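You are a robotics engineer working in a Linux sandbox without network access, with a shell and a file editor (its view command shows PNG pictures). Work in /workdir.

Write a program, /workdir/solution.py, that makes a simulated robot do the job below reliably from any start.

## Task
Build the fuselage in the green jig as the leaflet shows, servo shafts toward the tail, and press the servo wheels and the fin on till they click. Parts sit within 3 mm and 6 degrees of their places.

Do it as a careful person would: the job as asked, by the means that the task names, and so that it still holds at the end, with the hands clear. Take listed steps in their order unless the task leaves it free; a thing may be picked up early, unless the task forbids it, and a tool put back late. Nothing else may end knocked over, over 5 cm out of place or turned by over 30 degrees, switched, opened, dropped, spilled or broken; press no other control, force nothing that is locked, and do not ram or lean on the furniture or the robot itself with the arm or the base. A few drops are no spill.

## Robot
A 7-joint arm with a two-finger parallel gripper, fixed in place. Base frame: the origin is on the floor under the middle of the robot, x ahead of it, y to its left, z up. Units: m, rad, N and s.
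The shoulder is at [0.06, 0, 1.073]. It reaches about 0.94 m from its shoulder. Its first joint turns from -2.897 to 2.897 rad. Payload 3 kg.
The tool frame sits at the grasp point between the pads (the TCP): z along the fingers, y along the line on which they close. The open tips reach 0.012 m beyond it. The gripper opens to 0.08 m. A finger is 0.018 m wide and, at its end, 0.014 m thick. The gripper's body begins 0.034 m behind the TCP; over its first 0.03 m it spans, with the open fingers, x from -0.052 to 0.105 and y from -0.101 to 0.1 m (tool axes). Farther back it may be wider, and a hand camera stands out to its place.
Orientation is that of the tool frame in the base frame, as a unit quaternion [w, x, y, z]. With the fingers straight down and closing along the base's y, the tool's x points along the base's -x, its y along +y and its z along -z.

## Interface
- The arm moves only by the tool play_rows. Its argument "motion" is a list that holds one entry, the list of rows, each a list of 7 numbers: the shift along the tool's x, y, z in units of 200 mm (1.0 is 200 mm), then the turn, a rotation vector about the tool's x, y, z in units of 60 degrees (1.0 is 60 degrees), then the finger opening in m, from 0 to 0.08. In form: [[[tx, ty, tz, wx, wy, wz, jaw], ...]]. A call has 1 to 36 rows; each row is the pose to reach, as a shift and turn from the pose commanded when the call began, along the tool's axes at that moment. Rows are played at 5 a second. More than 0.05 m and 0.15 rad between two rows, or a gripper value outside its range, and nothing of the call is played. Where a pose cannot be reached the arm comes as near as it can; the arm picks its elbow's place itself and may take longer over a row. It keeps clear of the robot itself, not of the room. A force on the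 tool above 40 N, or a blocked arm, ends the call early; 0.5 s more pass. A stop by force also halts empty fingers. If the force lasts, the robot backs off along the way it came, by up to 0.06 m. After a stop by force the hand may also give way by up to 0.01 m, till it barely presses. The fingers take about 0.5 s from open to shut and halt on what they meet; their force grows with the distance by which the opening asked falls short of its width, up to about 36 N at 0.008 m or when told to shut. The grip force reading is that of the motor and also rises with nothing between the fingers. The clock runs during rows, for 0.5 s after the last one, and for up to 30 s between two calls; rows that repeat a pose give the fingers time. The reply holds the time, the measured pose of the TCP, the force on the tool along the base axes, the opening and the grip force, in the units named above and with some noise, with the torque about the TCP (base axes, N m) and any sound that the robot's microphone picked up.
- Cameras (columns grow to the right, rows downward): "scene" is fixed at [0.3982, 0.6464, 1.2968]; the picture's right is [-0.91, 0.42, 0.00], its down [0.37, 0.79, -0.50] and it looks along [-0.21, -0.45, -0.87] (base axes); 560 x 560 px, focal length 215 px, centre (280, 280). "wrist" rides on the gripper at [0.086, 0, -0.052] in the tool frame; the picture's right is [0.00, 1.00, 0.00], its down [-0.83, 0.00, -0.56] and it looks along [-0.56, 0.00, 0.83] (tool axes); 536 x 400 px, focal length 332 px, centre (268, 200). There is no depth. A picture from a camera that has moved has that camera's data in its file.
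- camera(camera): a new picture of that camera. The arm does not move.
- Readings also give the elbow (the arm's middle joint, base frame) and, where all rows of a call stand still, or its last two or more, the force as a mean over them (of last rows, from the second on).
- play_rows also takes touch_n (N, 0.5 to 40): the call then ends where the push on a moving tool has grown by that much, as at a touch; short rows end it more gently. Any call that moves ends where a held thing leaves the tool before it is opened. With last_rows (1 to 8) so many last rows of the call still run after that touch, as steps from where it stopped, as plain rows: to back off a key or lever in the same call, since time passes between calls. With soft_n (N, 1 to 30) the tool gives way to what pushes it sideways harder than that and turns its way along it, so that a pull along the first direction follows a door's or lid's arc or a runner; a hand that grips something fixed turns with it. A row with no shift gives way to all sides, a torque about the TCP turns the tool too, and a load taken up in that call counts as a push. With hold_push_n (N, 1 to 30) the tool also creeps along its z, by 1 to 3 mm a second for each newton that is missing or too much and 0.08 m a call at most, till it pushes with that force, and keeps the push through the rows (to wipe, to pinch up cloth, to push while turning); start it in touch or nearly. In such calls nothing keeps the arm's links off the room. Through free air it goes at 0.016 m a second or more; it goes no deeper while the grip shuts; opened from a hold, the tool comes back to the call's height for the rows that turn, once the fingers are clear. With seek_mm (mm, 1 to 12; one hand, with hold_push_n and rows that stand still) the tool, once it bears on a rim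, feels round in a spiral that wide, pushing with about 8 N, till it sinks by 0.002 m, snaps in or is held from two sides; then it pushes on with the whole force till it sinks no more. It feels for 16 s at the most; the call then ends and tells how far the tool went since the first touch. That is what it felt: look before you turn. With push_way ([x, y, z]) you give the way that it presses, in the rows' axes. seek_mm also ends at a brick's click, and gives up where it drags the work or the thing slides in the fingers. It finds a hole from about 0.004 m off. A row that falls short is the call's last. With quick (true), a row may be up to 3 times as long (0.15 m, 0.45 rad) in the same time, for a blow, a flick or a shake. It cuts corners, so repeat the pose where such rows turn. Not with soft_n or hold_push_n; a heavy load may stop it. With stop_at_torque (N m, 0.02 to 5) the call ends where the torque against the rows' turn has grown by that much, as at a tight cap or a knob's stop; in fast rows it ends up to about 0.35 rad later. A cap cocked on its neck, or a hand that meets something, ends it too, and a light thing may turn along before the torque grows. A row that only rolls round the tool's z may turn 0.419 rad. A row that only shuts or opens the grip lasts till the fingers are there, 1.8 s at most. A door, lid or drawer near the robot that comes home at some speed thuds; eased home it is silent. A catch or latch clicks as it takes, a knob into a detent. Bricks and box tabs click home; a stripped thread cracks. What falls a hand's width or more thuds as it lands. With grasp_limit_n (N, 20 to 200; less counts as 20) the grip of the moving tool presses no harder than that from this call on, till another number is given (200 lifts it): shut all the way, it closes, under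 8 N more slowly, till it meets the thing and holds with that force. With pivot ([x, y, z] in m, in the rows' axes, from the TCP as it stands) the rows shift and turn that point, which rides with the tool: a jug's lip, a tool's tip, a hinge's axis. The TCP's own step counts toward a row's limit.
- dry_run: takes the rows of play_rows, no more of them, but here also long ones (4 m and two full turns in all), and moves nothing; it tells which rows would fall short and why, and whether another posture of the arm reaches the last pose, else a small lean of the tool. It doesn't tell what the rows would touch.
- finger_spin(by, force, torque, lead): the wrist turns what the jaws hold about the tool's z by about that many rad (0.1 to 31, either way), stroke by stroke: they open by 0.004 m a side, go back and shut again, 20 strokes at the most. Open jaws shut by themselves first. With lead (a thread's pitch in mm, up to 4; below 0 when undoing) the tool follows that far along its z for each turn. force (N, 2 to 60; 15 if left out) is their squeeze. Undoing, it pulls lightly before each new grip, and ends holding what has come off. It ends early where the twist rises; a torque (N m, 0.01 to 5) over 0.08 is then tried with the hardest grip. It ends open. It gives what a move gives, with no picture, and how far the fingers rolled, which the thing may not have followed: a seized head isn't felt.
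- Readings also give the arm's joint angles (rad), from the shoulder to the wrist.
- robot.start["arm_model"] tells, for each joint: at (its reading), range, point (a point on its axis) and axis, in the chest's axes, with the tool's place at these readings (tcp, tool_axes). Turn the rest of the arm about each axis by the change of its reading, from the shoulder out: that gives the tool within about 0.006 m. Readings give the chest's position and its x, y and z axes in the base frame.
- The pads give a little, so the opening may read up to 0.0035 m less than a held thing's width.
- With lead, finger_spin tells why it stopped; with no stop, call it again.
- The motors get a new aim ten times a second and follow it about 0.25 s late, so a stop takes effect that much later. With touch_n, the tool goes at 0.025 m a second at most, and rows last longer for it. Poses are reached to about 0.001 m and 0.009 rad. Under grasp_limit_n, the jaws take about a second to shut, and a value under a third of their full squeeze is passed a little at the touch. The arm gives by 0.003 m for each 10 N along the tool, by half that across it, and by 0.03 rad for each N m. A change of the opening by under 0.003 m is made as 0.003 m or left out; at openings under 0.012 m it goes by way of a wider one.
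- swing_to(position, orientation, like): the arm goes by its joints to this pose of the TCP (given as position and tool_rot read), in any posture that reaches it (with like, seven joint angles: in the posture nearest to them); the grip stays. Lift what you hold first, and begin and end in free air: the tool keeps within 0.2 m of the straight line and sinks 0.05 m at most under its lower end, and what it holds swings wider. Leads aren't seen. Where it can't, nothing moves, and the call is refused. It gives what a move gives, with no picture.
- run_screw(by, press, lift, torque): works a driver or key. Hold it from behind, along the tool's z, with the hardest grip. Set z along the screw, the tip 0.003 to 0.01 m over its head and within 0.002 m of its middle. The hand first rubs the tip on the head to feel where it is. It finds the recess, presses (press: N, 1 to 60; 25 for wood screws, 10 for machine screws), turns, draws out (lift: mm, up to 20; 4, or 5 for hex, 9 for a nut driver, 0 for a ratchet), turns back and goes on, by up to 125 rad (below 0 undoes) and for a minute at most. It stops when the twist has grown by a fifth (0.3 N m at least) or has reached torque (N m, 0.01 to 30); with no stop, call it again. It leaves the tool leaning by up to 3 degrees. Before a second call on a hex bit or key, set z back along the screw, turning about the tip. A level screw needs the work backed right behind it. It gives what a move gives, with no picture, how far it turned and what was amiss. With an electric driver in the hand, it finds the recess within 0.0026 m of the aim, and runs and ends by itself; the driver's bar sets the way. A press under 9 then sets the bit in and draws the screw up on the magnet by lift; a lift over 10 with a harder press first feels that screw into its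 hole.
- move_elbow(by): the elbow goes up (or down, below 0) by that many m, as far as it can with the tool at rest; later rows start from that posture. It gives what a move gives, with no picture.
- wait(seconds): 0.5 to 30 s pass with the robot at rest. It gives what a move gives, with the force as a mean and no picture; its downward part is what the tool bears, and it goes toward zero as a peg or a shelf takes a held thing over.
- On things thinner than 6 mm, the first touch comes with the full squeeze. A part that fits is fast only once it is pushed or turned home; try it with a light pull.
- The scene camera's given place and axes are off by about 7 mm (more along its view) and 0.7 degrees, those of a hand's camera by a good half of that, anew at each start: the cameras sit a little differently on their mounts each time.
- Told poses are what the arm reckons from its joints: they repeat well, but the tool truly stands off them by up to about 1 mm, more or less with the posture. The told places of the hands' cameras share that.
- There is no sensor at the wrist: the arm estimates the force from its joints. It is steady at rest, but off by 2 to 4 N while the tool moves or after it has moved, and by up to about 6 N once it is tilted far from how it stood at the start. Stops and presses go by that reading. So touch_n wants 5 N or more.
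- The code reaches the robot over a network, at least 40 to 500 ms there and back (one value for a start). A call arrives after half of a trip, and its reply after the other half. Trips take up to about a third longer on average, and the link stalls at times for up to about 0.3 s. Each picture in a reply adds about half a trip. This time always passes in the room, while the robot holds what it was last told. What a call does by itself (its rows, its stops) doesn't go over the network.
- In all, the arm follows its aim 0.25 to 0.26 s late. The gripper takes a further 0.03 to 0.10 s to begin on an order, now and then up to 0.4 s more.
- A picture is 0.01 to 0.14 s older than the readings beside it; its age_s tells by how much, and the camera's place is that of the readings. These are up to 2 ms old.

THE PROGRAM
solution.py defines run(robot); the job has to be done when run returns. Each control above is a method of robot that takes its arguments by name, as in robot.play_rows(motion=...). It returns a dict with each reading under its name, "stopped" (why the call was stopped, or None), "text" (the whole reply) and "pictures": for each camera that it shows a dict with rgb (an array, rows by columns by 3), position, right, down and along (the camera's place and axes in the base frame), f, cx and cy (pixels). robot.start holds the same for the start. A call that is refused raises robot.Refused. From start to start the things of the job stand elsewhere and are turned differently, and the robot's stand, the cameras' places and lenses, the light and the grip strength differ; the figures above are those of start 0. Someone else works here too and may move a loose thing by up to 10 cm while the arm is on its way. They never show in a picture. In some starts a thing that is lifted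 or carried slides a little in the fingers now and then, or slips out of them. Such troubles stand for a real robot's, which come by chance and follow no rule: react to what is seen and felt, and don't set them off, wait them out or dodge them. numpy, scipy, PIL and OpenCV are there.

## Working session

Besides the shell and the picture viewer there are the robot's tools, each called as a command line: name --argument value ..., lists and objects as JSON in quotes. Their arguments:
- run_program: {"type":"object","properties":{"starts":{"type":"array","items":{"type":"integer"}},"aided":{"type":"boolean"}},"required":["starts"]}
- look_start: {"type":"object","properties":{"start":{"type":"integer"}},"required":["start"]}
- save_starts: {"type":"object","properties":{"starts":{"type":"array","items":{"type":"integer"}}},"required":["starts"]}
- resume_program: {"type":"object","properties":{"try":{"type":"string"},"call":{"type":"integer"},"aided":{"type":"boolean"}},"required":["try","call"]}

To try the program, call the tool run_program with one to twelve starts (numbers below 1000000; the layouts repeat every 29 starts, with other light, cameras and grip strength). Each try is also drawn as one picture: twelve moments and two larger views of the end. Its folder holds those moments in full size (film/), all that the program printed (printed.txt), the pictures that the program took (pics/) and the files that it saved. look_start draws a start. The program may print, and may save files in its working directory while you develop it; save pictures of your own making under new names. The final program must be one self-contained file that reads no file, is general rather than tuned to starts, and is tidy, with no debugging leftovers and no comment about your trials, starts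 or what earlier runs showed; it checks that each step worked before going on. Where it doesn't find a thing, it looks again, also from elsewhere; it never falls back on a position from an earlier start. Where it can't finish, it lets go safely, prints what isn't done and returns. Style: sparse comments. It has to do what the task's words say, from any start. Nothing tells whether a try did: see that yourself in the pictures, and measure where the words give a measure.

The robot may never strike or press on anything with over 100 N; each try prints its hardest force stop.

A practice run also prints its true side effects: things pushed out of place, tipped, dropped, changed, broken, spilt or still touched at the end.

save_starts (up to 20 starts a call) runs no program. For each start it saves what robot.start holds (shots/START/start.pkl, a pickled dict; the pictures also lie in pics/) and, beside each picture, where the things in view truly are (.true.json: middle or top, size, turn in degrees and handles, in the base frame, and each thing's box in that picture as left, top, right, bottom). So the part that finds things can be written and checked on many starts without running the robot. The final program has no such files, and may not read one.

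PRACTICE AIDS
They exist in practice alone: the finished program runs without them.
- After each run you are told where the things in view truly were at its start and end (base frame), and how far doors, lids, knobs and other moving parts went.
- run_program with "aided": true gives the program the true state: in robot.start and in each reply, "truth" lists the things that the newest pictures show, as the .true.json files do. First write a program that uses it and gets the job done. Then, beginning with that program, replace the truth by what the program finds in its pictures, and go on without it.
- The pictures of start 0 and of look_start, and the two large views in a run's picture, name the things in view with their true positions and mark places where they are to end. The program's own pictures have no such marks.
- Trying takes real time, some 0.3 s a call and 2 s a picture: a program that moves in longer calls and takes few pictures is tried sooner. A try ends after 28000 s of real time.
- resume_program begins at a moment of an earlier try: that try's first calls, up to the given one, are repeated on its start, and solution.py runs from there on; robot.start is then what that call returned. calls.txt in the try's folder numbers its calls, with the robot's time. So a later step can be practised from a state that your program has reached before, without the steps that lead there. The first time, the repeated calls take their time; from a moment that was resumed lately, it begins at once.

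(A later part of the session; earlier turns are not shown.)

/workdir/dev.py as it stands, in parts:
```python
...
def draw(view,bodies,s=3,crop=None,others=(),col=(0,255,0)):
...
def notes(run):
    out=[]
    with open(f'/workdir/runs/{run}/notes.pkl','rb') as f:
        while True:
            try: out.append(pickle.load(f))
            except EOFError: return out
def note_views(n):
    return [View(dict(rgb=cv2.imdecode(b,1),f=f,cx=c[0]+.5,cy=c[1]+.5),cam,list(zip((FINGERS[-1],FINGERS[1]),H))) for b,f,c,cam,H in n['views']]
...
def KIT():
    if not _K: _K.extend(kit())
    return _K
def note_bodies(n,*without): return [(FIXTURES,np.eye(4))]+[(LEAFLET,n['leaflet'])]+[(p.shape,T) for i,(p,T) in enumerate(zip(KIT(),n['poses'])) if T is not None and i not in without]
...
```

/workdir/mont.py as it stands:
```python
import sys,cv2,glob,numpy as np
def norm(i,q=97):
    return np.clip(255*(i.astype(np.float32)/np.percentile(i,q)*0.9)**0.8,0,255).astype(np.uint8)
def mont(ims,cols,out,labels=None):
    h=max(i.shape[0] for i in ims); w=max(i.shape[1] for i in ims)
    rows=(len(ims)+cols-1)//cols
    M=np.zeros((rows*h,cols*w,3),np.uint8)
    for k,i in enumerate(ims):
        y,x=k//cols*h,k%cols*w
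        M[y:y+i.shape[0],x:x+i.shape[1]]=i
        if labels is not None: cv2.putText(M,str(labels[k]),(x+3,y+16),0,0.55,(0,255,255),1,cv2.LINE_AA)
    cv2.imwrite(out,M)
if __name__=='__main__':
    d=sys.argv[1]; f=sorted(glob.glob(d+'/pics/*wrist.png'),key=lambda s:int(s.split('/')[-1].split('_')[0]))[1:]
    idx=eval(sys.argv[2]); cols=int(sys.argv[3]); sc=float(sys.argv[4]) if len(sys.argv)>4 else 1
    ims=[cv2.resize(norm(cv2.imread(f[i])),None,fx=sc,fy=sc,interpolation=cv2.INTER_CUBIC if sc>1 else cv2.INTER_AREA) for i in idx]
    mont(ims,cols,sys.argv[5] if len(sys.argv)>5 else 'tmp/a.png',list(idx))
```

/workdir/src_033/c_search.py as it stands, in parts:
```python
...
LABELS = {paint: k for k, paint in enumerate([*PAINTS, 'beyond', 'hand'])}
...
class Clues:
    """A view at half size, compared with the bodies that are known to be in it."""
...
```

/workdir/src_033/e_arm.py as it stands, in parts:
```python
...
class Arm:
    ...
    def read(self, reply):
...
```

```bash
cd /workdir; cat src/c_edges.py; grep -n "FINGERS\|PALM\|def finger" -A4 src/e_arm.py | head -60; cat tmp/w7.py; cat tmp/s5.py
```

```text
# ---------------------------------------------------------------- pictures

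class View:
    """A picture, the pose of its camera, and the bodies of the hand that show in it."""

    def __init__(self, picture, camera, hand=()):
        self.rgb = np.asarray(picture['rgb'])
        self.f = picture['f']
        self.centre = np.array([picture['cx'], picture['cy']]) - 0.5
        self.size = np.array(self.rgb.shape[1::-1])
        self.camera = camera
        self.hand = list(hand)
        self.smooth = cv2.GaussianBlur(self.rgb.astype(np.float32), (0, 0), 0.6)

    def project(self, points):
        c = (points - self.camera[:3, 3]) @ self.camera[:3, :3]
        return c[..., :2] / np.maximum(c[..., 2:], 1e-3) * self.f + self.centre

    def rays(self, pixels):
        flat = (np.asarray(pixels, float) - self.centre) / self.f
        return np.concatenate([flat, np.ones_like(flat[..., :1])], -1) @ self.camera[:3, :3].T

    def at_height(self, pixels, z):
        rays, eye = self.rays(pixels), self.camera[:3, 3]
        return eye + rays * (z - eye[2]) / np.minimum(rays[..., 2:], -1e-3)

    def inside(self, pixels, border=3):
        return ((pixels > border) & (pixels < self.size - 1 - border)).all(-1)

    def visible(self, points, bodies, slack=0.4):
        """Which points are in the picture and not behind one of the (shape, pose) bodies."""
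        pixels = self.project(points)
        shown = self.inside(pixels)
        for shape, T in [(s, self.camera @ T) for s, T in self.hand] + list(bodies):
            back = inv(T)
            eye, local = apply(back, self.camera[:3, 3]), apply(back, points)
            for prism in shape.prisms:
                outline = self.project(apply(T, prism.corners))
                near = shown & ((pixels >= outline.min(0)) & (pixels <= outline.max(0))).all(1)
                if near.any():
                    shown[near] = ~prism.hides(local[near], eye, slack)
        return shown


def sample(image, pixels):
    flat = pixels.reshape(len(pixels), -1, 2).astype(np.float32)
    values = cv2.remap(image, flat, None, cv2.INTER_LINEAR, borderMode=cv2.BORDER_REPLICATE)
    return values.reshape(pixels.shape[:-1] + image.shape[2:])


def contours(shape, eye, creases=True):
    """The edge samples that face an eye: indices, points, and whether they are on the rim."""
    sight = unit(eye - shape.points)
    d1, d2 = (shape.n1 * sight).sum(1), (shape.n2 * sight).sum(1)
    rim = (d1 > 0) != (d2 > 0)
    crease = (d1 > 0.08) & (d2 > 0.08) & (shape.bend < 0.87) & creases
    index = np.flatnonzero(rim | crease)
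    rim, radius = rim[index], shape.radius[index, None]
    both = (shape.n1 + shape.n2)[index] / (1 + shape.bend[index, None])
    out = unit(np.cross(shape.tangent[index], sight[index]))
    out *= np.where((out * both).sum(1) < 0, -1, 1)[:, None]
    points = shape.points[index] + radius * (np.where(rim[:, None], out, unit(both)) - both)
    return index, points, out, rim


class Trace:
    """Where a body's edges should be in a view, and the steps in colour found near them."""

    def __init__(self, view, shape, T, others=(), most=700):
        self.view = view
        index, points, out, rim = contours(shape, apply(inv(T), view.camera[:3, 3]))
        placed = apply(T, points)
        pixels = view.project(placed)
        along = view.project(placed + shape.tangent[index] @ T[:3, :3].T * 0.1) - pixels
        keep = view.inside(pixels) & (np.linalg.norm(along, axis=1) * 10 * shape.length[index] > 1.5)
        self.stride = 1 + int(keep.sum() // (2 * most))
        keep &= np.arange(len(keep)) % self.stride == 0
        keep[keep] = view.visible(placed[keep], [(shape, T), *others])
        self.index, self.points, self.rim = index[keep], points[keep], rim[keep]
        self.pixels, self.along = pixels[keep], unit(along[keep])
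        self.normal = self.along @ np.array([[0, -1], [1, 0]])
        outward = view.project(placed[keep] + out[keep] @ T[:3, :3].T * 0.1) - self.pixels
        self.normal *= np.where((self.normal * outward).sum(1) < 0, -1, 1)[:, None]
        self.paint = shape.paint[self.index]
        self.weight = np.minimum(shape.share[self.index], 1) * np.where(self.rim, 1, 0.5)

    def __len__(self):
        return len(self.index)

    def search(self, reach, peaks=4):
        """Finds the clearest steps in colour across each edge sample."""
        offsets = np.arange(-reach - 1.5, reach + 1.6, 0.5)
        line = self.pixels[:, None] + offsets[:, None] * self.normal[:, None]
        left, mid, right = (sample(self.view.smooth, line + s * self.along[:, None]) for s in (-1.3, 0, 1.3))
        colour = (left + mid + right) / 3
        slope = np.linalg.norm(colour[:, 2:] - colour[:, :-2], axis=2)
        sideways = np.linalg.norm(left - right, axis=2)[:, 2:-2] / 2.6
        a, b, c = slope[:, :-2], slope[:, 1:-1], slope[:, 2:]
        contrast = b / (colour[:, 2:-2].mean(2) + 25)
        strength = contrast ** 2 / (contrast ** 2 + 0.09 ** 2) * b ** 2 / (b ** 2 + 6 * sideways ** 2 + 4)
        strength *= (b > a) & (b >= c) & self.view.inside(line[:, 2:-2], 1)
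        place = offsets[2:-2] + 0.25 * (a - c) / np.minimum(a + c - 2 * b, -1e-6)
        best = np.argsort(-strength * (1 + contrast) / (1 + (offsets[2:-2] / reach) ** 2), axis=1)[:, :peaks]
        self.found = np.clip(np.take_along_axis(place, best, 1), -reach - 1, reach + 1)
        self.strength = np.take_along_axis(strength, best, 1)

    def match(self, T, spread):
        """Per sample: the distance to the likeliest step, and how much it counts."""
        moved = ((self.view.project(apply(T, self.points)) - self.pixels) * self.normal).sum(1)
        gaps = self.found - moved[:, None]
        likely = self.strength * np.exp(-0.5 * (gaps / spread) ** 2)
        total = likely.sum(1)
        self.fit = likely.max(1)
        return (likely * gaps).sum(1) / (total + 1e-9), self.weight * total / (total + 0.25)

    def jacobian(self, T):
        """Pixels across each edge for a step of the body along its own axes."""
        to_camera = inv(self.view.camera) @ T
        c = apply(to_camera, self.points)
        depth = c[:, 2:]
        gain = np.c_[self.normal, -(self.normal * c[:, :2] / depth).sum(1)] * self.view.f / depth
        gain = gain @ to_camera[:3, :3]
        return np.c_[gain, np.cross(self.points, gain)]


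class Fit:
    """A body's pose, refined till its edges lie on those in the views."""

    def __init__(self, shape, guess, views, others=(), prior=None, reaches=(8, 4, 2.5), start=None):
        prior = stiffness(10, 10) if prior is None else prior
        self.pose = T = guess if start is None else start
        self.score, self.samples, self.information = 0.0, 0.0, np.zeros((6, 6))
        for reach in reaches:
            self.traces = [t for t in (Trace(v, shape, T, others) for v in views) if len(t) > 3]
            if not self.traces:
                return
            for trace in self.traces:
                trace.search(reach)
            for spread in np.geomspace(reach / 2, max(reach / 5, 0.6), 6):
                H, g = np.zeros((6, 6)), np.zeros(6)
                for trace in self.traces:
                    gap, weight = trace.match(T, spread)
                    J = trace.jacobian(T)
                    weighted = J.T * weight / (0.5 + spread) ** 2
                    H += weighted @ J
                    g += weighted @ gap
                T = nudged(T, np.linalg.solve(H + prior, 1.3 * g + prior @ difference(T, guess)))
        for trace in self.traces:
            trace.match(T, 0.9)
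        self.pose, self.information = T, H
        self.samples = sum(t.weight.sum() for t in self.traces)
        self.score = sum(t.weight @ t.fit for t in self.traces) / self.samples
163:def finger(sign):
164-    pad = rect(0, 14, -9, 10.5)
165-    shank = [(9, -9), (14, -9), (26, -25), (26, -37), (13, -37), (13, -20)]
166-    return Shape([Prism('hand', 'x', -9.5, 9.5, np.multiply(pad, (sign, 1))),
167-                  Prism('hand', 'x', -10.5, 10.5, np.multiply(shank, (sign, 1)))], 8)
--
170:FINGERS = {sign: finger(sign) for sign in (-1, 1)}
171:PALM = Shape([box('hand', -24, 24, -102, 102, -70, -35), box('hand', -33, 33, -103, 103, -105, -70),
172-              box('hand', -52.5, -24, -19, 19, -75, -44.5),
173-              Prism('hand', 'y', -17, 17, [(24, -57), (78, -57), (96, -47.5), (110, -67), (110, -100), (24, -100)]),
174-              post('hand', 0, 0, 55, -140, -105, 10), post('hand', 0, 0, 95, -260, -140, 12)], 9)
175-FINGER_SKIN = Shape([box('hand', -9, 9, 0, 14, -9, TIP), box('hand', -10, 10, 6, 20, -17, -9),
--
177:PALM_HULL = np.vstack([PALM.corners, PALM.cloud[::25]])
178-
179-
180:def finger_points(jaw):
181-    one = FINGER_SKIN + (0, jaw / 2, 0)
182-    return np.vstack([one, one * (1, -1, 1)])
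183-
184-
exec(open('/workdir/dev.py').read())
C={'033_start135':(811,817,832,841,848,863,869,916,935,981),'033_start137':(1039,1063,1071,1084,1090,1097,1209),'033_start144':(745,761,806),'033_start145':(885,910,1054,1119,1146),'033_start140':(1581,)}
ims=[];lab=[]
for r,cs in C.items():
    for n in notes(r):
        if n['call'] in cs and n['label']=='inspect':
            i=n['part']
            for v in note_views(n):
                ims.append(draw(v,[(KIT()[i].shape,n['poses'][i])],2,150,note_bodies(n,i))); lab.append('%s %d'%(r[-3:],n['call']))
mont(ims,10,'/workdir/tmp/a.png',lab)
"""s5.py run:start:part:call ... : re-find the part in the last inspect note, then plan offline"""
import sys,glob; A=sys.argv[1:]; sys.argv=sys.argv[:1]; __name__='y'
exec(open('/workdir/sim.py').read().replace("Sighting=Fit=Seen","").replace("def best_views(*a): return []",""))
real=Sighting,Fit,best_views
import io,contextlib
for spec in A:
    r,s,p,c=spec.split(':'); run='%s_start%s'%(r,s); p=int(p); c=int(c)
    n=[n for n in notes(run) if n['part']==p and n['call']<=c and n['label']=='inspect'][-1]
    f=[f for f in sorted(glob.glob(f'runs/{run}/state*.pkl')) if int(f[-8:-4])<=n['call']][-1]
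    Sighting,Fit,best_views=real
    b=offline(f); b.drift=np.eye(4); part=b.parts[p]
    for q,T in zip(b.parts,n['poses']): q.pose=T
    t=time.time(); seen=b.find(part,b.clues(note_views(n),part),part.pose,np.inf)
    print(spec,part.name,ypr(n['poses'][p]),'->',ypr(part.pose),'%.2f %.2f %.2f'%(seen.edges,seen.colours,seen.quality),'%.0fs'%(time.time()-t))
    Sighting=Fit=Seen; best_views=lambda *a:[]
    b.__class__=Sim; b.arm=FakeArm(b); OUT.clear(); t=time.time(); VERB=True
    with contextlib.redirect_stdout(io.StringIO()): ok=b.place(part)
    print('\n'.join(x[:190] for x in dict.fromkeys(OUT)),'\n  ',ok,'%.0fs'%(time.time()-t),flush=True)
```

```bash
cd /workdir; cat src/i_build.py
```

```text
# ---------------------------------------------------------------- building

SQUARING = ((252, 68), (39, 63))
BODY = (*FORMERS, 'side', 'servo plate', 'servo', 'servo wheel')
NEEDS_SQUARE = ('boom', 'servo plate', 'dowel', 'hatch')


def in_hand(part, tool, grasped, clues, others):
    """Where a held part is, and whether it has slid since it was grasped. A dowel pivots easily between the pads."""
    shape, pivots = part.shape, part.axis == 1

    def sighting(T, sink=0.25, pitch=0.4):
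        prior = tool_prior(inv(tool) @ T, (0.3, 0.6, sink), (0.5, 3 if pivots else pitch, 0.5))
        return Sighting(shape, T, clues, others, prior, (4, 2.5, 2.5) if pivots else (6, 4, 2.5))

    def slides(pitches):
        poses = np.array([shift(*-drop * upward(tool)) @ tool @ turn(EY, pitch) @ grasped
                          for drop in np.arange(-6, 30) for pitch in pitches])
        return poses[np.argsort(-Scorer(shape, clues, 0.7, 1500)(poses))[:4]]

    firm = sighting(tool @ grasped)
    slid = max((sighting(T, 1) for T in slides([0])), key=lambda s: s.quality)
    log('  firm', firm.edges, firm.colours, 'slid', slid.edges, slid.colours, apart(firm.pose, slid.pose)[0])  # dev
    if slid.edges > firm.edges + 0.1 and slid.colours > firm.colours - 0.1:
        firm = slid
    if firm.edges < 0.35:
        slid = max((sighting(T, 1, 2) for T in slides(range(-45, 46, 3))), key=lambda s: s.quality)
        log('  pivot', slid.edges, slid.colours, apart(firm.pose, slid.pose))  # dev
        if slid.edges > firm.edges + 0.2 and slid.colours > max(firm.colours - 0.1, 0):
            firm = slid
    return firm.pose, max(apart(tool @ grasped, firm.pose)) > 2


class Fitting:
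    """The last few centimetres of the held part's way home."""

    def __init__(self, bench, way):
        self.bench, self.arm, self.part, self.way = bench, bench.arm, bench.held, way
        self.level, self.pitch = self.part.axis == 1, 0
        tree, self.bases = cKDTree(self.part.cloud(self.part.goal)), {}
        for base in bench.parts:
            if base.placed and base.name in self.part.rests_on:
                points = base.shape.cloud[tree.query(base.cloud(base.goal))[0] < 3]
                if len(points):
                    self.bases[base] = points.mean(0)

    def offsets(self):
        """How far the parts that hold this one are off their goals, where they hold it."""
        offsets = [apply(b.pose, p) - apply(b.goal, p) for b, p in self.bases.items()] or [np.zeros(3)]
        return np.array(offsets) * (1, 1, not self.level)

    def short_of(self, distance):
        # A dowel that comes in low jams in its hole, so it is aimed a little high.
        place = shift(*self.offsets().mean(0) + 0.5 * EZ * self.level - distance * self.way)
        return place @ self.part.goal @ inv(self.bench.hold) @ turn(EY, self.pitch)

    def missing(self):
        return self.way @ (self.short_of(0) - self.bench.tool)[:3, 3]

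    def line_up(self):
        bench, travel = self.bench, self.part.travel
        for looks in range(5):
            if bench.sight(self.bases):
                bench.glide(shift(z=15) @ self.short_of(travel + 9))
            elif not bench.glide(self.short_of(travel + (2 if looks else 9))):
                bench.rise(15)
            elif looks:
                log('lined up', difference(self.short_of(travel + 2), bench.tool))  # dev
                return
        raise Trouble(f'the {self.part.name} cannot be lined up')

    def push(self, distance, force=9, pace=1.2):
        path = [self.short_of(d) for d in (self.missing() - 0.8, distance)]
        if self.arm.follow([self.bench.told(T) for T in path], pace, touch_n=force) and self.missing() > distance + 0.8:
            self.bench.glide(shift(*self.way * (distance - self.missing())) @ self.bench.tool, 20)
        self.bench.mind_grip()
        log('pushed', self.missing(), self.arm.force, difference(self.short_of(0), self.bench.tool))  # dev

    def bear_down(self, force, **options):
        way = list(map(float, self.way @ self.bench.tool[:3, :3]))
        aim = self.arm.aim if options else self.bench.told(self.short_of(self.missing()))
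        self.arm.play([aim] * 5, hold_push_n=force, push_way=way, **options)
        self.bench.mind_grip()
        log('bore', force, options, self.missing(), self.arm.force, difference(self.short_of(0), self.bench.tool))  # dev

    def lower(self):
        short = 2.3 if self.part.clicks else 1.5
        self.push(-2.7)
        if self.missing() > short:
            self.bench.sight()
        if self.missing() > short:
            self.bear_down(10 if self.part.clicks else 12, seek_mm=3)
            self.bear_down(3)
        travel = self.part.travel
        return self.missing() <= (min(travel - 1, 6) if self.part.clicks else np.clip(travel - 5, short, 5))

    def press(self):
        """Pushes harder and harder till the part clicks, then eases off."""
        snaps, forces = self.arm.snaps, []
        down = self.lower()
        for force in (15, 20, 25, 30, 30) if down else ():
            if self.arm.snaps == snaps:
                self.bear_down(force)
                forces.append(force)
        for force in [*forces[-3::-2], 4]:
            self.bear_down(force)
        self.part.clicked = self.arm.snaps > snaps
        return down or self.part.clicked

    def enter(self, before, after):
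        """Goes a little way into a hole and looks whether that has pushed the sides along."""
        for change in (0, -0.9, 1.7, -2.5):
            self.pitch += change
            self.push(before, pace=3)
            self.bench.sight(self.bases)
            earlier = self.offsets()
            self.push(after)
            stuck = self.missing() > after + 2
            self.bench.sight(self.bases, 2.5)
            log('entered', stuck, self.offsets() - earlier)  # dev
            if not stuck and ((self.offsets() - earlier) @ self.way).max() < 3:
                return True
            self.withdraw(before + 4)
            self.bench.sight(self.bases, 2.5)
        self.pitch = 0
        return False

    def thread(self):
        if not (self.enter(85, 68) and self.enter(23, 10)):
            return False
        self.push(self.offsets().mean(0) @ self.way)
        return self.missing() < 3

    def withdraw(self, distance):
        ease = 0.6 * EZ * self.level
        path = [shift(*ease - self.way * back) @ self.bench.tool for back in (1, distance - self.missing())]
        self.arm.follow([self.bench.told(T) for T in path], 2, touch_n=20)
        self.bench.mind_grip()


class Handler(Bench):
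    """Takes hold of parts, and puts them in or down."""

    def feel_down(self, goal, beyond, way=-EZ):
        """The slow end of a move that may end on something. Tells whether it did."""
        return not self.glide(shift(*beyond * way) @ goal, 7 if beyond else 10, 2)

    def grasp(self, part, hold, views):
        self.arm.set_jaw(hold.opening)
        grasp, width = part.pose @ hold.twin @ hold.grip.tool, hold.grip.width
        self.failures.append(grasp)
        self.travel(shift(*30 * upward(grasp)) @ grasp)
        view, others = self.look(), self.bodies(part)
        now = Sighting(part.shape, part.pose, self.clues([view], part), others, stiffness(0.7, 1))
        log('pre-grasp', now.edges, now.colours, difference(part.pose, now.pose))  # dev
        if now.quality < 0.35 and not np.allclose(part.doubted, grasp[:3, 3], atol=6):
            note('moved', self, [view], part)  # dev
            part.doubted = self.failures.pop()[:3, 3]
            raise Trouble(f'the {part.name} has moved')
        part.pose = Fit(part.shape, part.pose, [*views, view], others, part.prior + stiffness(2, 2), (4, 2.5)).pose
        note('pre-grasp', self, [view], part)  # dev
        grasp = part.pose @ hold.twin @ hold.grip.tool
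        up = upward(grasp)
        room = self.room(part)
        low = max(room.gap([grasp], finger_points(jaw), 0)[0] for jaw in (width, hold.opening)) < 2
        if not self.glide(shift(*18 * up) @ grasp):
            raise Trouble(f'the hand met something by the {part.name}')
        touched = self.feel_down(grasp, 5 * low, -up)
        high = up @ (self.tool - grasp)[:3, 3]
        log('down', low, touched, self.tool[2, 3], self.arm.force, difference(self.tool, grasp))  # dev
        if high > 2.5:
            raise Trouble(f'the fingers met something by the {part.name}')
        if touched or low:
            self.glide(shift(*max(0.9, -high - 1.2) * up) @ self.tool, 20)
        x, _, z, _, pitch, _ = difference(self.tool, grasp)
        self.arm.set_jaw(0)
        self.arm.rest()
        log('gripped', self.arm.width, width, self.arm.force, difference(self.tool, grasp))  # dev
        fouled = hold.rough and room.gap([self.tool], finger_points(self.arm.width - 1), 0)[0] < -2
        least, most = (0.7, width + 6) if hold.rough else (max(width - 4, 0.7), width + 1.5)
        if fouled or not least < self.arm.width < most:
            self.arm.set_jaw(hold.opening)
            raise Trouble(f'the grip on the {part.name} failed')
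        self.failures.pop()
        self.held, self.least_width = part, 0.5 if hold.rough else max(self.arm.width - 3, 0.5)
        self.hold = self.grasped = pose((x, 0, z), rotation(pitch * EY)) @ inv(hold.grip.tool)
        self.taken = Plan(hold, self.tool @ self.hold, hold.opening, 0, part.pose)

    def sight(self, bases=(), play=0.5):
        """Measures the held part in the hand, and those that it is to rest on. Tells whether it slid."""
        part, view = self.held, self.look()
        tool = self.tool
        part.pose, slid = in_hand(part, tool, self.grasped, self.clues([view]), self.bodies())
        log('in hand', slid, adjoint(self.hold) @ difference(tool @ self.grasped, part.pose))  # dev
        self.hold = inv(tool) @ part.pose
        if slid:
            self.grasped = self.hold
        for base in bases:
            others = self.bodies(base) + [(part.shape, part.pose)]
            fit = Fit(base.shape, base.pose, [view], others, stiffness((0.5, play, 0.2), (0.6 * play, 0.3, 0.3)), (8 * play, 2.5))
            base.pose = fit.pose
            log('base', base.name, fit.score, difference(base.goal, base.pose))  # dev
        note('sight', self, [view], part)  # dev
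        return slid

    def seat(self, plan):
        part = self.held
        fitting = Fitting(self, part.way(plan.hold.grip))
        insert = fitting.press if part.clicks else fitting.thread if part.axis == 1 else fitting.lower
        self.failures.append(fitting.short_of(0))
        self.travel(shift(z=13) @ fitting.short_of(part.travel + 9))
        for _ in range(3):
            fitting.line_up()
            if insert():
                self.failures.pop()
                self.centre()
                return self.release(plan.opening)
            fitting.withdraw(part.travel + 12)
        raise Trouble(f'the {part.name} does not go in')

    def centre(self):
        """Takes up the play that the held part, and all that it sits in, has in the jig."""
        for _ in range(2):
            middle = self.held.shape.middle
            off = (apply(self.held.goal, middle) - apply(self.tool @ self.hold, middle)) * (1, 1, 0)
            log('centre', off)  # dev
            if np.linalg.norm(off) < 1 or not self.glide(shift(*off) @ self.tool, 8, 1):
                return

    def release(self, opening):
        self.held.pose, self.held = self.tool @ self.hold, None
        self.arm.set_jaw(opening)
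        if self.tool[2, 2] > -0.9:
            self.glide(self.tool @ shift(z=-BACK_OUT))
        self.rise(30)

    def set_down(self, plan):
        part = self.held
        self.failures.append(plan.target @ inv(self.hold))
        self.travel(shift(z=25) @ plan.target @ inv(self.hold))
        self.failures.pop()
        self.sight()
        self.glide(shift(z=15) @ plan.target @ inv(self.hold))
        self.feel_down(plan.target @ inv(self.hold), 5)
        log('set down', difference(plan.target, self.tool @ self.hold))  # dev
        self.release(plan.opening)
        part.pose = plan.rest

    def let_go(self):
        """Frees the hand after a step that went wrong. What it holds is parked, or put back where it was."""
        for attempt in range(3):
            try:
                if self.held:
                    self.set_down(attempt < 2 and Planner(self, self.held).parking([self.taken.hold]) or self.taken)
                if attempt:
                    self.glide(shift(*20 * turn(EZ, 180 * attempt)[:3, 1] - 2 * EZ) @ self.tool, 7, 3)
                return self.rise(30 * (self.tool[2, 3] < 110))
            except Exception as trouble:
                log('TROUBLE again', trouble)  # dev
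                print('Setback:', trouble)
        if self.held:
            self.arm.follow([self.told(shift(z=-self.tool[2, 3]) @ self.tool)], 3, touch_n=7)
            self.held.pose, self.held = self.tool @ self.hold, None
            self.arm.set_jaw(self.arm.width + 14)
            self.arm.follow([self.told(shift(z=40) @ self.tool)], touch_n=20)

    def upright_tool(self, position, yaws):
        """The easiest pose with the fingers down at a place."""
        tools = np.array([shift(*position) @ turn(EZ, yaw) @ DOWN for yaw in yaws])
        return tools[(self.effort(tools) + 9 * (self.room().gap(tools, PALM.cloud, 4) < 2)).argmin()]

    def thumb(self, part):
        """Presses a part that has not clicked yet with the shut fingertips."""
        cloud = part.cloud()
        top = cloud[cloud[:, 2] > cloud[:, 2].max() - 1].mean(0)
        tool = self.upright_tool(top + TIP * EZ, range(0, 360, 45))
        self.arm.set_jaw(0)
        self.travel(shift(z=8) @ tool)
        self.feel_down(tool, 4)
        snaps = self.arm.snaps
        for force in (15, 20, 25, 30, 30):
            if self.arm.snaps == snaps:
                self.arm.play([self.told(shift(z=self.tool[2, 3] - tool[2, 3]) @ tool)] * 5, hold_push_n=force)
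        self.arm.follow([self.told(shift(z=40) @ self.tool)], 8)
        part.clicked = self.arm.snaps > snaps

    def square(self):
        """Shuts the jaws to the fuselage's width at both ends, which stands its sides up and centres it."""
        for x, z in SQUARING:
            tool = self.upright_tool((x, 0, z), (0, 180))
            self.arm.set_jaw(80)
            self.travel(shift(z=35) @ tool)
            self.look()
            for y in (0, 2.5, -2.5):
                self.glide(shift(0, y, 20) @ tool)
                if self.glide(shift(y=y) @ tool, 7, 2):
                    for left, jaw in enumerate((76, 72.5, 69, 65.5), -3):
                        self.arm.set_jaw(jaw)
                        if y:
                            self.glide(shift(y=-y * left / 3) @ tool, 10, 1)
                    log('squared', x, y, self.arm.width, self.arm.force)  # dev
                    break
            self.arm.set_jaw(80)
            self.rise(35)
        for part in self.parts:
            if part.placed and part.name in BODY:
                x, _, z = apply(part.pose, part.shape.middle) - apply(part.goal, part.shape.middle)
                part.pose = shift(x, 0, z) @ part.goal

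    def even_dowels(self):
        """Pushes the dowels to the middle from either side, each with the edge of one finger."""
        self.square()
        self.arm.set_jaw(42)
        for sign in (-1, 1):
            tool = self.upright_tool((135, sign * 59.4, 76), (90, -90))
            self.travel(shift(0, sign * 22, 30) @ tool)
            self.look()
            if self.glide(shift(y=sign * 22) @ tool, 7):
                self.glide(tool, 7, 2)
                log('evened', difference(tool, self.tool), self.arm.force)  # dev
            self.glide(shift(y=sign * 6) @ self.tool, 20)
            self.rise(35)
        for part in self.parts:
            if part.axis == 1 and part.seated():
                part.pose = part.goal


class Builder(Handler):
    """Takes the parts one by one and puts them in their places."""

    def remeasure(self, part, views):
        """Finds a part near its place, trying the ways in which it has play. Tells whether it is seen."""
        clues, others = best_views(self.clues(views, part), part.shape, part.pose), self.bodies(part)
        guesses, prior = [part.pose] + [shift(y=y) @ part.goal for y in (-2.5, 0, 2.5)], stiffness(1.5, 2)
        if part.name == 'side':
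            guesses += [T @ turn(EX, -4 * np.sign(part.goal[1, 3])) for T in guesses[1:]]
        if part.axis == 1:
            guesses, prior = [shift(0, y, -0.5) @ part.goal for y in range(-15, 16, 3)], stiffness((0.5, 1.5, 0.2), 0.5)
        seen = max((Sighting(part.shape, T, clues, others, prior) for T in guesses), key=lambda s: s.quality)
        part.pose = part.tidy(seen.pose)
        log('check', part.name, seen.edges, seen.colours, difference(part.goal, part.pose))  # dev
        return seen.found

    def check(self, part):
        """Tells whether the part is seen in its place."""
        views = [self.look()]
        self.aim_camera(part.marks(part.goal), 160 + 0.35 * part.size, 0, 0 if part.axis == 1 else 40, part)
        views.append(self.look())
        found = self.remeasure(part, views)
        note('check', self, views, part)  # dev
        return found and part.within(2.2, 4.5)

    def nudge(self, part, views):
        """Shifts a part that sits a little off, without lifting it."""
        hold = min(Planner(self, part).holds(part.grips), key=lambda h: h.cost, default=None)
        if hold is None:
            raise Trouble(f'the {part.name} cannot be gripped')
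        self.grasp(part, hold, views)
        self.centre()
        self.release(hold.opening)

    def carry(self, part, plan, views):
        """Takes the part to the plan's target, which is its place or one on the way there."""
        home = np.allclose(plan.target, part.goal)
        wedged = Planner(self, part).wedged()
        log('plan' if home else 'aside', part.name, plan.target, plan.hold.grip.tool, plan.hold.grip.width, plan.hold.opening, plan.opening, plan.hold.rough, plan.hold.way, plan.hold.cost, plan.cost)  # dev
        self.grasp(part, plan.hold, views)
        if part.threaded():
            self.unthread()
        elif plan.hold.way is not None:
            self.draw_out(plan.hold.way, wedged)
        self.rise(25)
        if home:
            self.seat(plan)
            if part.axis == 1:
                self.even_dowels()
            part.placed = self.check(part) and part.clicked == part.clicks
        else:
            self.set_down(plan)

    def unthread(self):
        """Draws the held dowel out of its hole, along its own axis."""
        outward = np.sign(self.tool[1, 3])
        axis = self.held.pose[:3, 1] * outward * np.sign(self.held.pose[1, 1])
        inner = (outward * self.held.cloud()[:, 1]).min()
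        self.glide(shift(*axis * (52 - inner) / abs(axis[1])) @ self.tool, 20, 2)

    def draw_out(self, way, wedged):
        """Draws the held part sideways; a wedged one with a steady pull, for as long as it follows."""
        start, direction, gone = self.tool, unit(way), [0.0]
        if self.glide(shift(*way) @ start, 12, 2):
            return
        if not wedged:
            self.release(self.taken.opening)
            raise Trouble('there is no way out for the part')
        while gone[-1] < np.linalg.norm(way) + 2 and (len(gone) < 6 or gone[-1] > gone[-5] + 0.3):
            rows = [self.told(shift(*gone[-1] * direction - 2 * EZ) @ start)] * 36
            self.arm.play(rows, hold_push_n=30, push_way=list(map(float, direction @ start[:3, :3])))
            self.mind_grip()
            gone.append(direction @ (self.tool - start)[:3, 3])
            log('loose', gone[-1], self.arm.force, self.arm.width, difference(start, self.tool))  # dev

    def drag(self, part, plan):
        self.arm.set_jaw(0)
        self.failures.append(plan.tool)
        self.travel(shift(z=15) @ plan.tool)
        self.feel_down(plan.tool, 6)
        log('drag', part.name, plan.tool, plan.target, plan.cost, difference(plan.tool, self.tool), self.arm.force)  # dev
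        if self.tool[2, 3] > plan.tool[2, 3] + 2:
            raise Trouble(f'the fingers met something by the {part.name}')
        start = self.tool
        self.glide(shift(z=-1) @ plan.target @ inv(part.pose) @ start, 25, 3)
        log('dragged', (self.tool - start)[:3, 3], self.arm.force)  # dev
        part.pose = shift(*(self.tool - start)[:2, 3]) @ part.pose
        self.rise(30)

    def move_aside(self, part):
        views = self.inspect(part)
        plan = Planner(self, part).staging()
        return self.carry(part, plan, views) if plan else self.make_room(part, views)

    def make_room(self, part, views):
        """Where none of a part's own grips fits: pinches it anyhow, or moves a loose thing that is in the way."""
        planner, tree = Planner(self, part), cKDTree(part.cloud()[:, :2])
        pinch = planner.parking(planner.pinches())
        distances = {other: tree.query(other.cloud()[::9, :2])[0].min() for other in self.known(part) if not other.placed}
        for other in sorted(distances, key=distances.get)[:0 if pinch and pinch.hold.cost < 5 else 4]:
            planner = Planner(self, part, other)
            if distances[other] < 110 and (planner.direct() or planner.staging() or not pinch and planner.pinches(2)):
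                if Planner(self, other).staging():
                    return self.move_aside(other)
        if not pinch:
            raise Trouble(f'the {part.name} cannot be gripped')
        self.carry(part, pinch, views)

    def in_the_way(self, part):
        """The loose parts that lie on this one, or where an earlier part has to go."""
        below, blockers = Room([part.cloud()]), []
        for other in self.known(part):
            points = other.cloud()[::3]
            under = below.height(points, 1)
            covers = (under > 0).sum() > 3 and np.median((points[:, 2] - under)[under > 0]) > 0
            sites = [p.cloud(p.goal) for p in self.parts[:self.parts.index(other)] if not p.placed]
            high = [(site, points[points[:, 2] > site[:, 2].min() - 4]) for site in sites]
            if not other.placed and (covers or any(
                    (cKDTree(site[:, :2]).query(mine[:, :2])[0] < 6).any() for site, mine in high)):
                blockers.append(other)
        return blockers

    def shut_in(self, part):
        """The loose parts that the hand gets at now, but not once this one is in its place."""
        site, later = cKDTree(part.cloud(part.goal)[:, :2]), self.parts.index(part) + 1
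        near = [p for p in self.known(part) if not p.placed and site.query(p.cloud()[::9, :2])[0].min() < 90]
        planners = [Planner(self, p, built=later) for p in near]
        return [p.part for p in planners if (p.covered() or not p.all_holds()) and Planner(self, p.part).staging()]

    def advance(self, part):
        """One step toward having the part in its place."""
        for other in self.parts:
            if other.dropped and other is not part:
                self.inspect(other)
        blockers = part.pose is not None and self.in_the_way(part) or self.shut_in(part)
        if blockers:
            return self.move_aside(max(blockers, key=lambda p: p.cloud()[:, 2].min()))
        views = self.inspect(part)
        if part.seated():
            if part.clicks and not part.clicked:
                self.thumb(part)
            elif part.axis == 1:
                self.even_dowels()
                part.placed = self.check(part)
            elif part.within(2.2, 5):
                part.placed = True
            else:
                self.nudge(part, views)
            return
        planner = Planner(self, part)
        plan = planner.direct()
        misfit = part.error()[0] < 25 and part.name in NEEDS_SQUARE
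        if plan is None or plan.cost > 7 or misfit:
            detour = min(filter(None, (planner.staging(), planner.dragging())), key=lambda way: way.cost, default=None)
            plan = detour if detour and (plan is None or misfit or detour.cost < plan.cost - 1) else plan
        if plan is None:
            return self.make_room(part, views)
        if isinstance(plan, Drag):
            return self.drag(part, plan)
        if part.name in NEEDS_SQUARE and np.allclose(plan.target, part.goal) and not misfit:
            self.square()
        self.carry(part, plan, views)

    def attempt(self, step, *arguments):
        """Runs a step, and frees the hand if it goes wrong. Tells whether it worked."""
        try:
            step(*arguments)
            return True
        except Exception as trouble:
            log('TROUBLE', trouble, '' if isinstance(trouble, Trouble) else traceback.format_exc())  # dev
            print('Setback:', trouble)
            self.setbacks += 1
            self.let_go()
            return False

    def place(self, part):
        self.setbacks = 0
        for _ in range(16):
            if part.placed or self.setbacks > 6:
                break
            checkpoint(self, part)  # dev
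            self.attempt(self.advance, part)
        return part.placed

    def review(self):
        """Looks over the whole fuselage and returns the parts that are out of place."""
        views = self.views(REVIEW)
        for part in self.parts:
            self.remeasure(part, views)
        note('review', self, views, part)  # dev
        return [part for part in self.parts if not part.within(2.2, 4.5)]

    def build(self):
        """Builds the fuselage, and returns the parts that are not in their places."""
        if not all(self.place(part) for part in self.parts):
            return [part for part in self.parts if not part.placed]
        checkpoint(self, self.parts[-1])  # dev
        for _ in range(3):
            astray = self.review()
            log('astray', [p.name for p in astray])  # dev
            if not astray:
                return []
            if any(part.name in BODY for part in astray):
                self.attempt(self.square)
            for part in astray:
                if part.name in ('dowel', 'hatch', 'fin', 'tailplane'):
                    part.placed = False
                    self.place(part)
        return [part for part in self.review() if not part.within(3, 6)]


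def run(robot):
    builder = restore(robot) or Builder(robot)  # dev
    if dev_build(builder): return  # dev
    try:
        builder.take_stock(builder.find_jig())
        missing = builder.build()
    except Exception as trouble:
        print('Stopped:', trouble)
        missing = [part for part in builder.parts if not part.placed]
        builder.let_go()
    print('Not done: ' + ', '.join(part.name for part in missing) if missing else 'The fuselage is built.')
```

```bash
cd /workdir; cat dev.py; cat src/z_dev.py; python3 sm.py 033 | cut -c1-220
```

```text
import sys,os,glob,pickle,json,time
sys.path.insert(0,'/workdir')
for f in sorted(glob.glob('/workdir/src/*.py')): exec(compile(open(f).read(),f,'exec'))
from mont import mont,norm
def things(i):
    t=json.load(open(f'/workdir/shots/{i}/pics/000_scene.true.json'))['things']
    tw=json.load(open(f'/workdir/shots/{i}/pics/000_wrist.true.json'))['things']
    for x in tw:
        if not any(y['name']==x['name'] and y['centre']==x['centre'] for y in t): t.append(x)
    return t
def true_jig(t):
    F=[x for x in t if x['name'] in('forked former','firewall','low former','window former')]
    X={'forked former':-15,'firewall':97,'low former':209,'window former':321}
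    R=turn(EZ,F[0]['yaw']-90)
    o=np.mean([np.array(x['centre'])*1000-apply(R,(X[x['name']],105,0)) for x in F],0); o[2]=740
    return pose(o)@R
def draw(view,bodies,s=3,crop=None,others=(),col=(0,255,0)):
    im=cv2.resize(norm(view.rgb[...,::-1]),None,fx=s,fy=s,interpolation=cv2.INTER_CUBIC); allp=[]
    for k,(sh,T) in enumerate(bodies):
        t=Trace(view,sh,T,[b for j,b in enumerate(bodies) if j!=k]+list(others),most=5000)
        for p,a,r in zip(t.pixels,t.along,t.rim):
            q=(p+.5)*s-.5; allp.append(q)
            if col is None: continue
            cv2.line(im,tuple(((q-a*1.2)*16).astype(int)),tuple(((q+a*1.2)*16).astype(int)),col if r else (0,255,255),1,cv2.LINE_AA,4)
    if crop:
        c=(np.min(allp,0)+np.max(allp,0))/2 if allp else np.zeros(2); w,h=(crop,crop) if np.isscalar(crop) else crop
        x=int(np.clip(c[0]-w/2,0,max(im.shape[1]-w,0))); y=int(np.clip(c[1]-h/2,0,max(im.shape[0]-h,0))); im=im[y:y+h,x:x+w]
    return im
def ypr(T): return '(%.1f %.1f %.1f | %.1f %.1f %.1f)'%(*T[:3,3],*Rotation.from_matrix(T[:3,:3]).as_euler('ZYX',degrees=True))
def hand_at(mount,jaw): return [(FINGERS[s],inv(mount)@shift(y=s*jaw/2)) for s in (-1,1)]
class Data:
    def __init__(s,n):
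        d=sorted(glob.glob(f'/workdir/runs/01[0-9]_start{n}/log.pkl'))[0]
        L=s.L=pickle.load(open(d,'rb')); s.J,s.M,cams=pickle.load(open(d.replace('log','cal'),'rb')); s.n=n
        allv=L['views']+[v for t,c in L['close'] for v in c]
        V=[None if v is None else View(v[1],c,hand_at(s.M,80)) for v,c in zip(allv,cams)]
        k=len(L['views']); s.survey=V[:k]; s.things=[t for t in L['things'] if 'yaw' in t]
        for t in s.things: t['at']=apply(inv(s.J),np.array(t['centre'])*1000); t['hd']=(t['yaw']-heading(s.J)+180)%360-180
        s.close=[(t,[v for v in V[k+2*i:k+2*i+2] if v is not None]) for i,(t,c) in enumerate(L['close'])]
        for t,_ in s.close: t['at']=apply(inv(s.J),np.array(t['centre'])*1000); t['hd']=(t['yaw']-heading(s.J)+180)%360-180
def crop(view,p,mm=40,out=160):
    c=view.project(np.array(p,float)); r=mm*view.f/np.linalg.norm(view.camera[:3,3]-p); s=out/(2*r)
    return cv2.warpAffine(norm(view.rgb[...,::-1]),np.array([[-s,0,out/2+s*c[0]],[0,-s,out/2+s*c[1]]]),(out,out),flags=cv2.INTER_CUBIC)
def notes(run):
    out=[]
    with open(f'/workdir/runs/{run}/notes.pkl','rb') as f:
        while True:
            try: out.append(pickle.load(f))
            except EOFError: return out
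def note_views(n):
    return [View(dict(rgb=cv2.imdecode(b,1),f=f,cx=c[0]+.5,cy=c[1]+.5),cam,list(zip((FINGERS[-1],FINGERS[1]),H))) for b,f,c,cam,H in n['views']]
_K=[]
def KIT():
    if not _K: _K.extend(kit())
    return _K
def note_bodies(n,*without): return [(FIXTURES,np.eye(4))]+[(LEAFLET,n['leaflet'])]+[(p.shape,T) for i,(p,T) in enumerate(zip(KIT(),n['poses'])) if T is not None and i not in without]
def truths(run):
    out={}
    with open(f'/workdir/runs/{run}/truth.pkl','rb') as f:
        while True:
            try: c,t=pickle.load(f); out[c]=t
            except EOFError: return out
import os, pickle, time, glob, traceback
_ST = {'robot': None, 'pics': 0, 't0': time.time(), 'on': False}
import warnings; warnings.simplefilter('ignore')
def _fmt(a):
    if isinstance(a, np.ndarray) and a.shape == (4, 4):
        return '(%.1f %.1f %.1f|%.1f %.1f %.1f)' % (*a[:3, 3], *Rotation.from_matrix(a[:3, :3]).as_euler('ZYX', degrees=True))
    if isinstance(a, np.ndarray) and a.shape == (6,):
        return '[%.1f %.1f %.1f|%.1f %.1f %.1f]' % (*a[:3], *a[3:] / DEG)
    if isinstance(a, np.ndarray): return str(a.round(1).tolist())
    if isinstance(a, (float, np.floating)): return '%.2f' % a
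    if isinstance(a, tuple): return '(' + ' '.join(map(_fmt, a)) + ')'
    return str(a).replace('\n', ' / ')
def log(*a):
    if _ST['on']:
        with open('log.txt', 'a') as f: f.write('%d %s\n' % (_ST['robot'].calls, ' '.join(map(_fmt, a))))
def note(label, bench, views, part, at=None):
    if not _ST['on']: return
    rec = dict(label=label, call=_ST['robot'].calls, part=bench.parts.index(part), leaflet=bench.leaflet, mount=bench.mount, jig=bench.jig,
               poses=[p.pose if p is not part or at is None else at for p in bench.parts], hold=bench.hold if bench.held else None, grasped=getattr(bench, 'grasped', None), tool=bench.tool,
               views=[(cv2.imencode('.png', v.rgb)[1], v.f, v.centre, v.camera, [T for s, T in v.hand]) for v in views])
    with open('notes.pkl', 'ab') as f: pickle.dump(rec, f)
class _Spy:
    def __init__(s, robot): s.r, s.calls, s.start, s.Refused, s.clock, s.truth = robot, 0, robot.start, robot.Refused, 0, None
    def __getattr__(s, name):
        def call(**k):
            s.calls += 1
            r = getattr(s.r, name)(**k); s.clock = r.get('clock', s.clock)
            if r.get('truth') is not None:
                s.truth = r['truth']
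                with open('truth.pkl', 'ab') as f: pickle.dump((s.calls, r['truth']), f)
            why = (r.get('stopped') or '').split(':', 1)[-1].split(';')[0].strip()
            why = 'TOUCH' if 'as much as was asked' in why else why[:70]
            if why or r.get('heard'): log('!!', name, why, r.get('heard') or '')
            return r
        return call
def checkpoint(b, part):
    b.arm.rest()
    r = _ST['robot']
    log('=====', b.parts.index(part), part.name, 'clock', r.clock, 'cpu', time.process_time(), 'real', time.time() - _ST['t0'])
    st = dict(calls=r.calls, clock=r.clock, pos=b.arm.pose, kin=dict(b.arm.kinematics.__dict__), jaw=b.arm.jaw,
              bench={k: getattr(b, k) for k in ('mount', 'jig', 'drift', 'leaflet')}, parts=[(p.pose, p.placed) for p in b.parts], clicked=[p.clicked for p in b.parts])
    pickle.dump(st, open('state%04d.pkl' % r.calls, 'wb'))
    _ST['n'] = _ST.get('n', 0) + 1
    if not os.path.exists('/workdir/DROP') and _ST['n'] > 42 or time.time() - _ST['t0'] > 6000: log('GIVE UP'); raise _Stop
    if os.path.exists('/workdir/STOP') and eval(open('/workdir/STOP').read(), dict(i=b.parts.index(part), c=r.calls)): raise _Stop
_RNG = np.random.default_rng(os.getpid())
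def dev_drop(b, path):
    if not os.path.exists('/workdir/DROP') or not _ST['on']: return path
    i = b.parts.index(b.held); n = _ST.setdefault('drops', {}).get(i, 0)
    if _RNG.random() >= eval(open('/workdir/DROP').read(), dict(i=i, n=n)): return path
    _ST['drops'][i] = n + 1
    k = int(_RNG.random() * (len(path) - 1)) + 1
    high = np.flatnonzero(path[:, 2, 3] > b.told(b.taken.target @ inv(b.hold))[2, 3] + _RNG.uniform(40, 70))
    if len(high) and _RNG.random() < 0.6: k = high[0] + 1
    b.arm.follow(path[:k], touch_n=15); b.mind_grip()
    log('DROP', b.held.name, b.tool @ b.hold, 'from', b.held.cloud(b.tool @ b.hold)[:, 2].min())
    b.arm.set_jaw(b.arm.width + 5); b.arm.rest(); b.arm.set_jaw(0); b.mind_grip()
    return path[k:]
class _Stop(BaseException): pass
def restore(robot):
    spy = _ST['robot'] = _Spy(robot); _ST['on'] = True
    if robot.start.get('clock', 0) < 1: return Builder(spy)
    for f in sorted(glob.glob('/workdir/runs/*/state*.pkl'))[::-1]:
        st = pickle.load(open(f, 'rb'))
        if abs(st['clock'] - robot.start['clock']) < 1.0 and np.abs(st['pos'][:3, 3] - np.array(robot.start['position']) * 1000).max() < 0.35: break
    else: raise RuntimeError('no state')
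    b = Builder.__new__(Builder); b.arm = Arm.__new__(Arm); b.arm.robot = spy; spy.calls = st['calls']
    b.arm.kinematics = Kinematics.__new__(Kinematics); b.arm.kinematics.__dict__.update(st['kin']); b.arm.snaps = 0; b.arm.read(robot.start); b.arm.jaw = st['jaw']; b.arm.aim = b.arm.pose
    b.__dict__.update(st['bench']); b.parts = kit(); b.held = b.hold = b.taken = None; b.failures, b.setbacks = [], 0
    for p, (T, placed) in zip(b.parts, st['parts']): p.pose, p.placed = T, placed
    for p, c in zip(b.parts, st.get('clicked', [p.placed for p in b.parts])): p.clicked = c
    return b
def dev_build(b):
    if b.leaflet is None: b.take_stock(b.find_jig())
    if os.path.exists('/workdir/DROP'):
        try:
            for part in b.parts:
                b.setbacks = 0
                if any(not p.placed for p in b.parts if p.name in part.rests_on) and part.name != 'side': continue
                for _ in range(9):
                    if part.placed or b.setbacks > 3: break
                    checkpoint(b, part); b.attempt(b.advance, part)
                if not part.placed: log('FAILED', part.name)
        except _Stop: pass
        log('RESULT', [p.name for p in b.parts if not p.placed]); return True
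    try: m = b.build(); log('RESULT', [p.name for p in m]); print('RESULT', [p.name for p in m])
    except _Stop: pass
    return True
135 L19 ['servo wheel',  1:.a(rece).p 7:.pDT.p 11:.a(serv).p 12:.pST.p 13:.pDT.a(serv).T.T.a(serv).pT 14:. 
136 L20 ['firewall', 'dowel',  0:.a(boom).p 1:.pDT.p 2:.pFDT.a(fire)T.a(fire).a(fire).a(fire).a(fire).a(fire).a(fire).a(fire) 5:.pDT.p 6:.pST.p 7:.pT.p 14:. 
137 L21 ['window former',  0:.a(boom).p 3:.pDT.a(wind).a(wind).a(wind).a(wind)ST.a(wind).a(wind).a(wind).a(wind) 5:.pDTTTT.p 6:.pDT.p 12:.pDT.p 13:.pDT.T.p 14:. 
138 L22 ['dowel', 'dowel',  0:.a(boom).pDT.a(batt).p 1:.pDT.a(rece).p 4:.pDT.a(fork)FT.a(fork).p 9:.a(serv)T.a(serv).p 14:. 
139 L23 ['dowel', 'dowel',  3:.pDT.p 4:.pDT.a(fork).p 5:.pDT.a(low)ST.a(low).a(low).p 6:.pDT.p 13:.pDT.p 14:. 
140 L24 ['firewall', 'window  0:.a(boom).p 1:.a(rece)DT.p 2:.pDT.a(fire).a(fire).a(fire)T.a(fire).a(fire).a(fire).a(fire).a(fire) 3:.pDT.a(wind).a(wind).a(wind).a(wind).a(wind)T.a(wind).a(wind).a(wind) 4:.pDT.a(fork).p 9
141 L25 ['servo wheel',  0:.a(boom).pDT.p 1:.pST.a(rece).p 13:.pDT.a(serv)T.a(serv)ST.a(serv).a(serv)T 14:. 
142 L26 ['firewall', 'servo  0:.pDT.a(batt)ST.p 1:.pDT.p 2:.pDT.a(fire).a(fire)ST.a(fire)T.a(fire).a(fire).a(fire).a(fire).a(fire) 5:.pDT.p 7:.pDT.p 9:.a(serv)FT.T.T.T 14:. 
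143 L27 ['forked former',  0:.a(batt).p 3:.pDST.p 4:.pDT.T.T.T 6:.p.pDT.p.p.pT.a(tail).a(side).a(side).a(boom) 7:.p.p.p.p.p.pDT. 16:. 
144 L28 ['servo wheel',  1:.a(rece).a(rece).p 5:.pDT.p 12:.pDT.a(serv)FT.T.T 13:.pDT.a(serv)T.a(serv)F.a(serv).p 14:. 
145 L0 ['dowel', 'dowel',  0:.a(boom).a(batt).a(batt).p 3:.pDT.p 8:.pST.a(boom).pST.a(boom)ST.p 12:.pDT.p.. 13:.a(serv)DT.a(serv).p 14:. 
152 L7 ['servo plate',  0:.a(boom).p 3:.pDT.p 5:.pDT.a(low).a(low).p 6:.pDT.a(side).a(side).p 8:.a(serv)FT.a(serv)ST.p 9:.pST.pST.pST.pST 14:. 
```

```bash
cd /workdir; cat > tmp/w8.py <<'E'
exec(open('/workdir/dev.py').read())
ims=[];lab=[]
for r,c in (('033_start135',817),('033_start137',1063),('033_start145',910),('033_start144',761)):
    for n in notes(r):
        if n['call']==c and n['label']=='inspect':
            v=note_views(n)[0]; i=n['part']
            cl=Clues(v,note_bodies(n,i)[1:])
            im=draw(v,[(KIT()[i].shape,n['poses'][i])],1,None,note_bodies(n,i))
            m=cv2.resize((cl.labels==LABELS['hand']).astype(np.uint8),None,fx=2,fy=2,interpolation=cv2.INTER_NEAREST)
            cs,_=cv2.findContours(m,cv2.RETR_LIST,cv2.CHAIN_APPROX_NONE); cv2.drawContours(im,cs,-1,(0,0,255),1)
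            ims.append(im); lab.append('%s %d'%(r[-3:],c))
mont(ims,2,'/workdir/tmp/a.png',lab)
E
python3 tmp/w8.py
```

```text
(no output)
```

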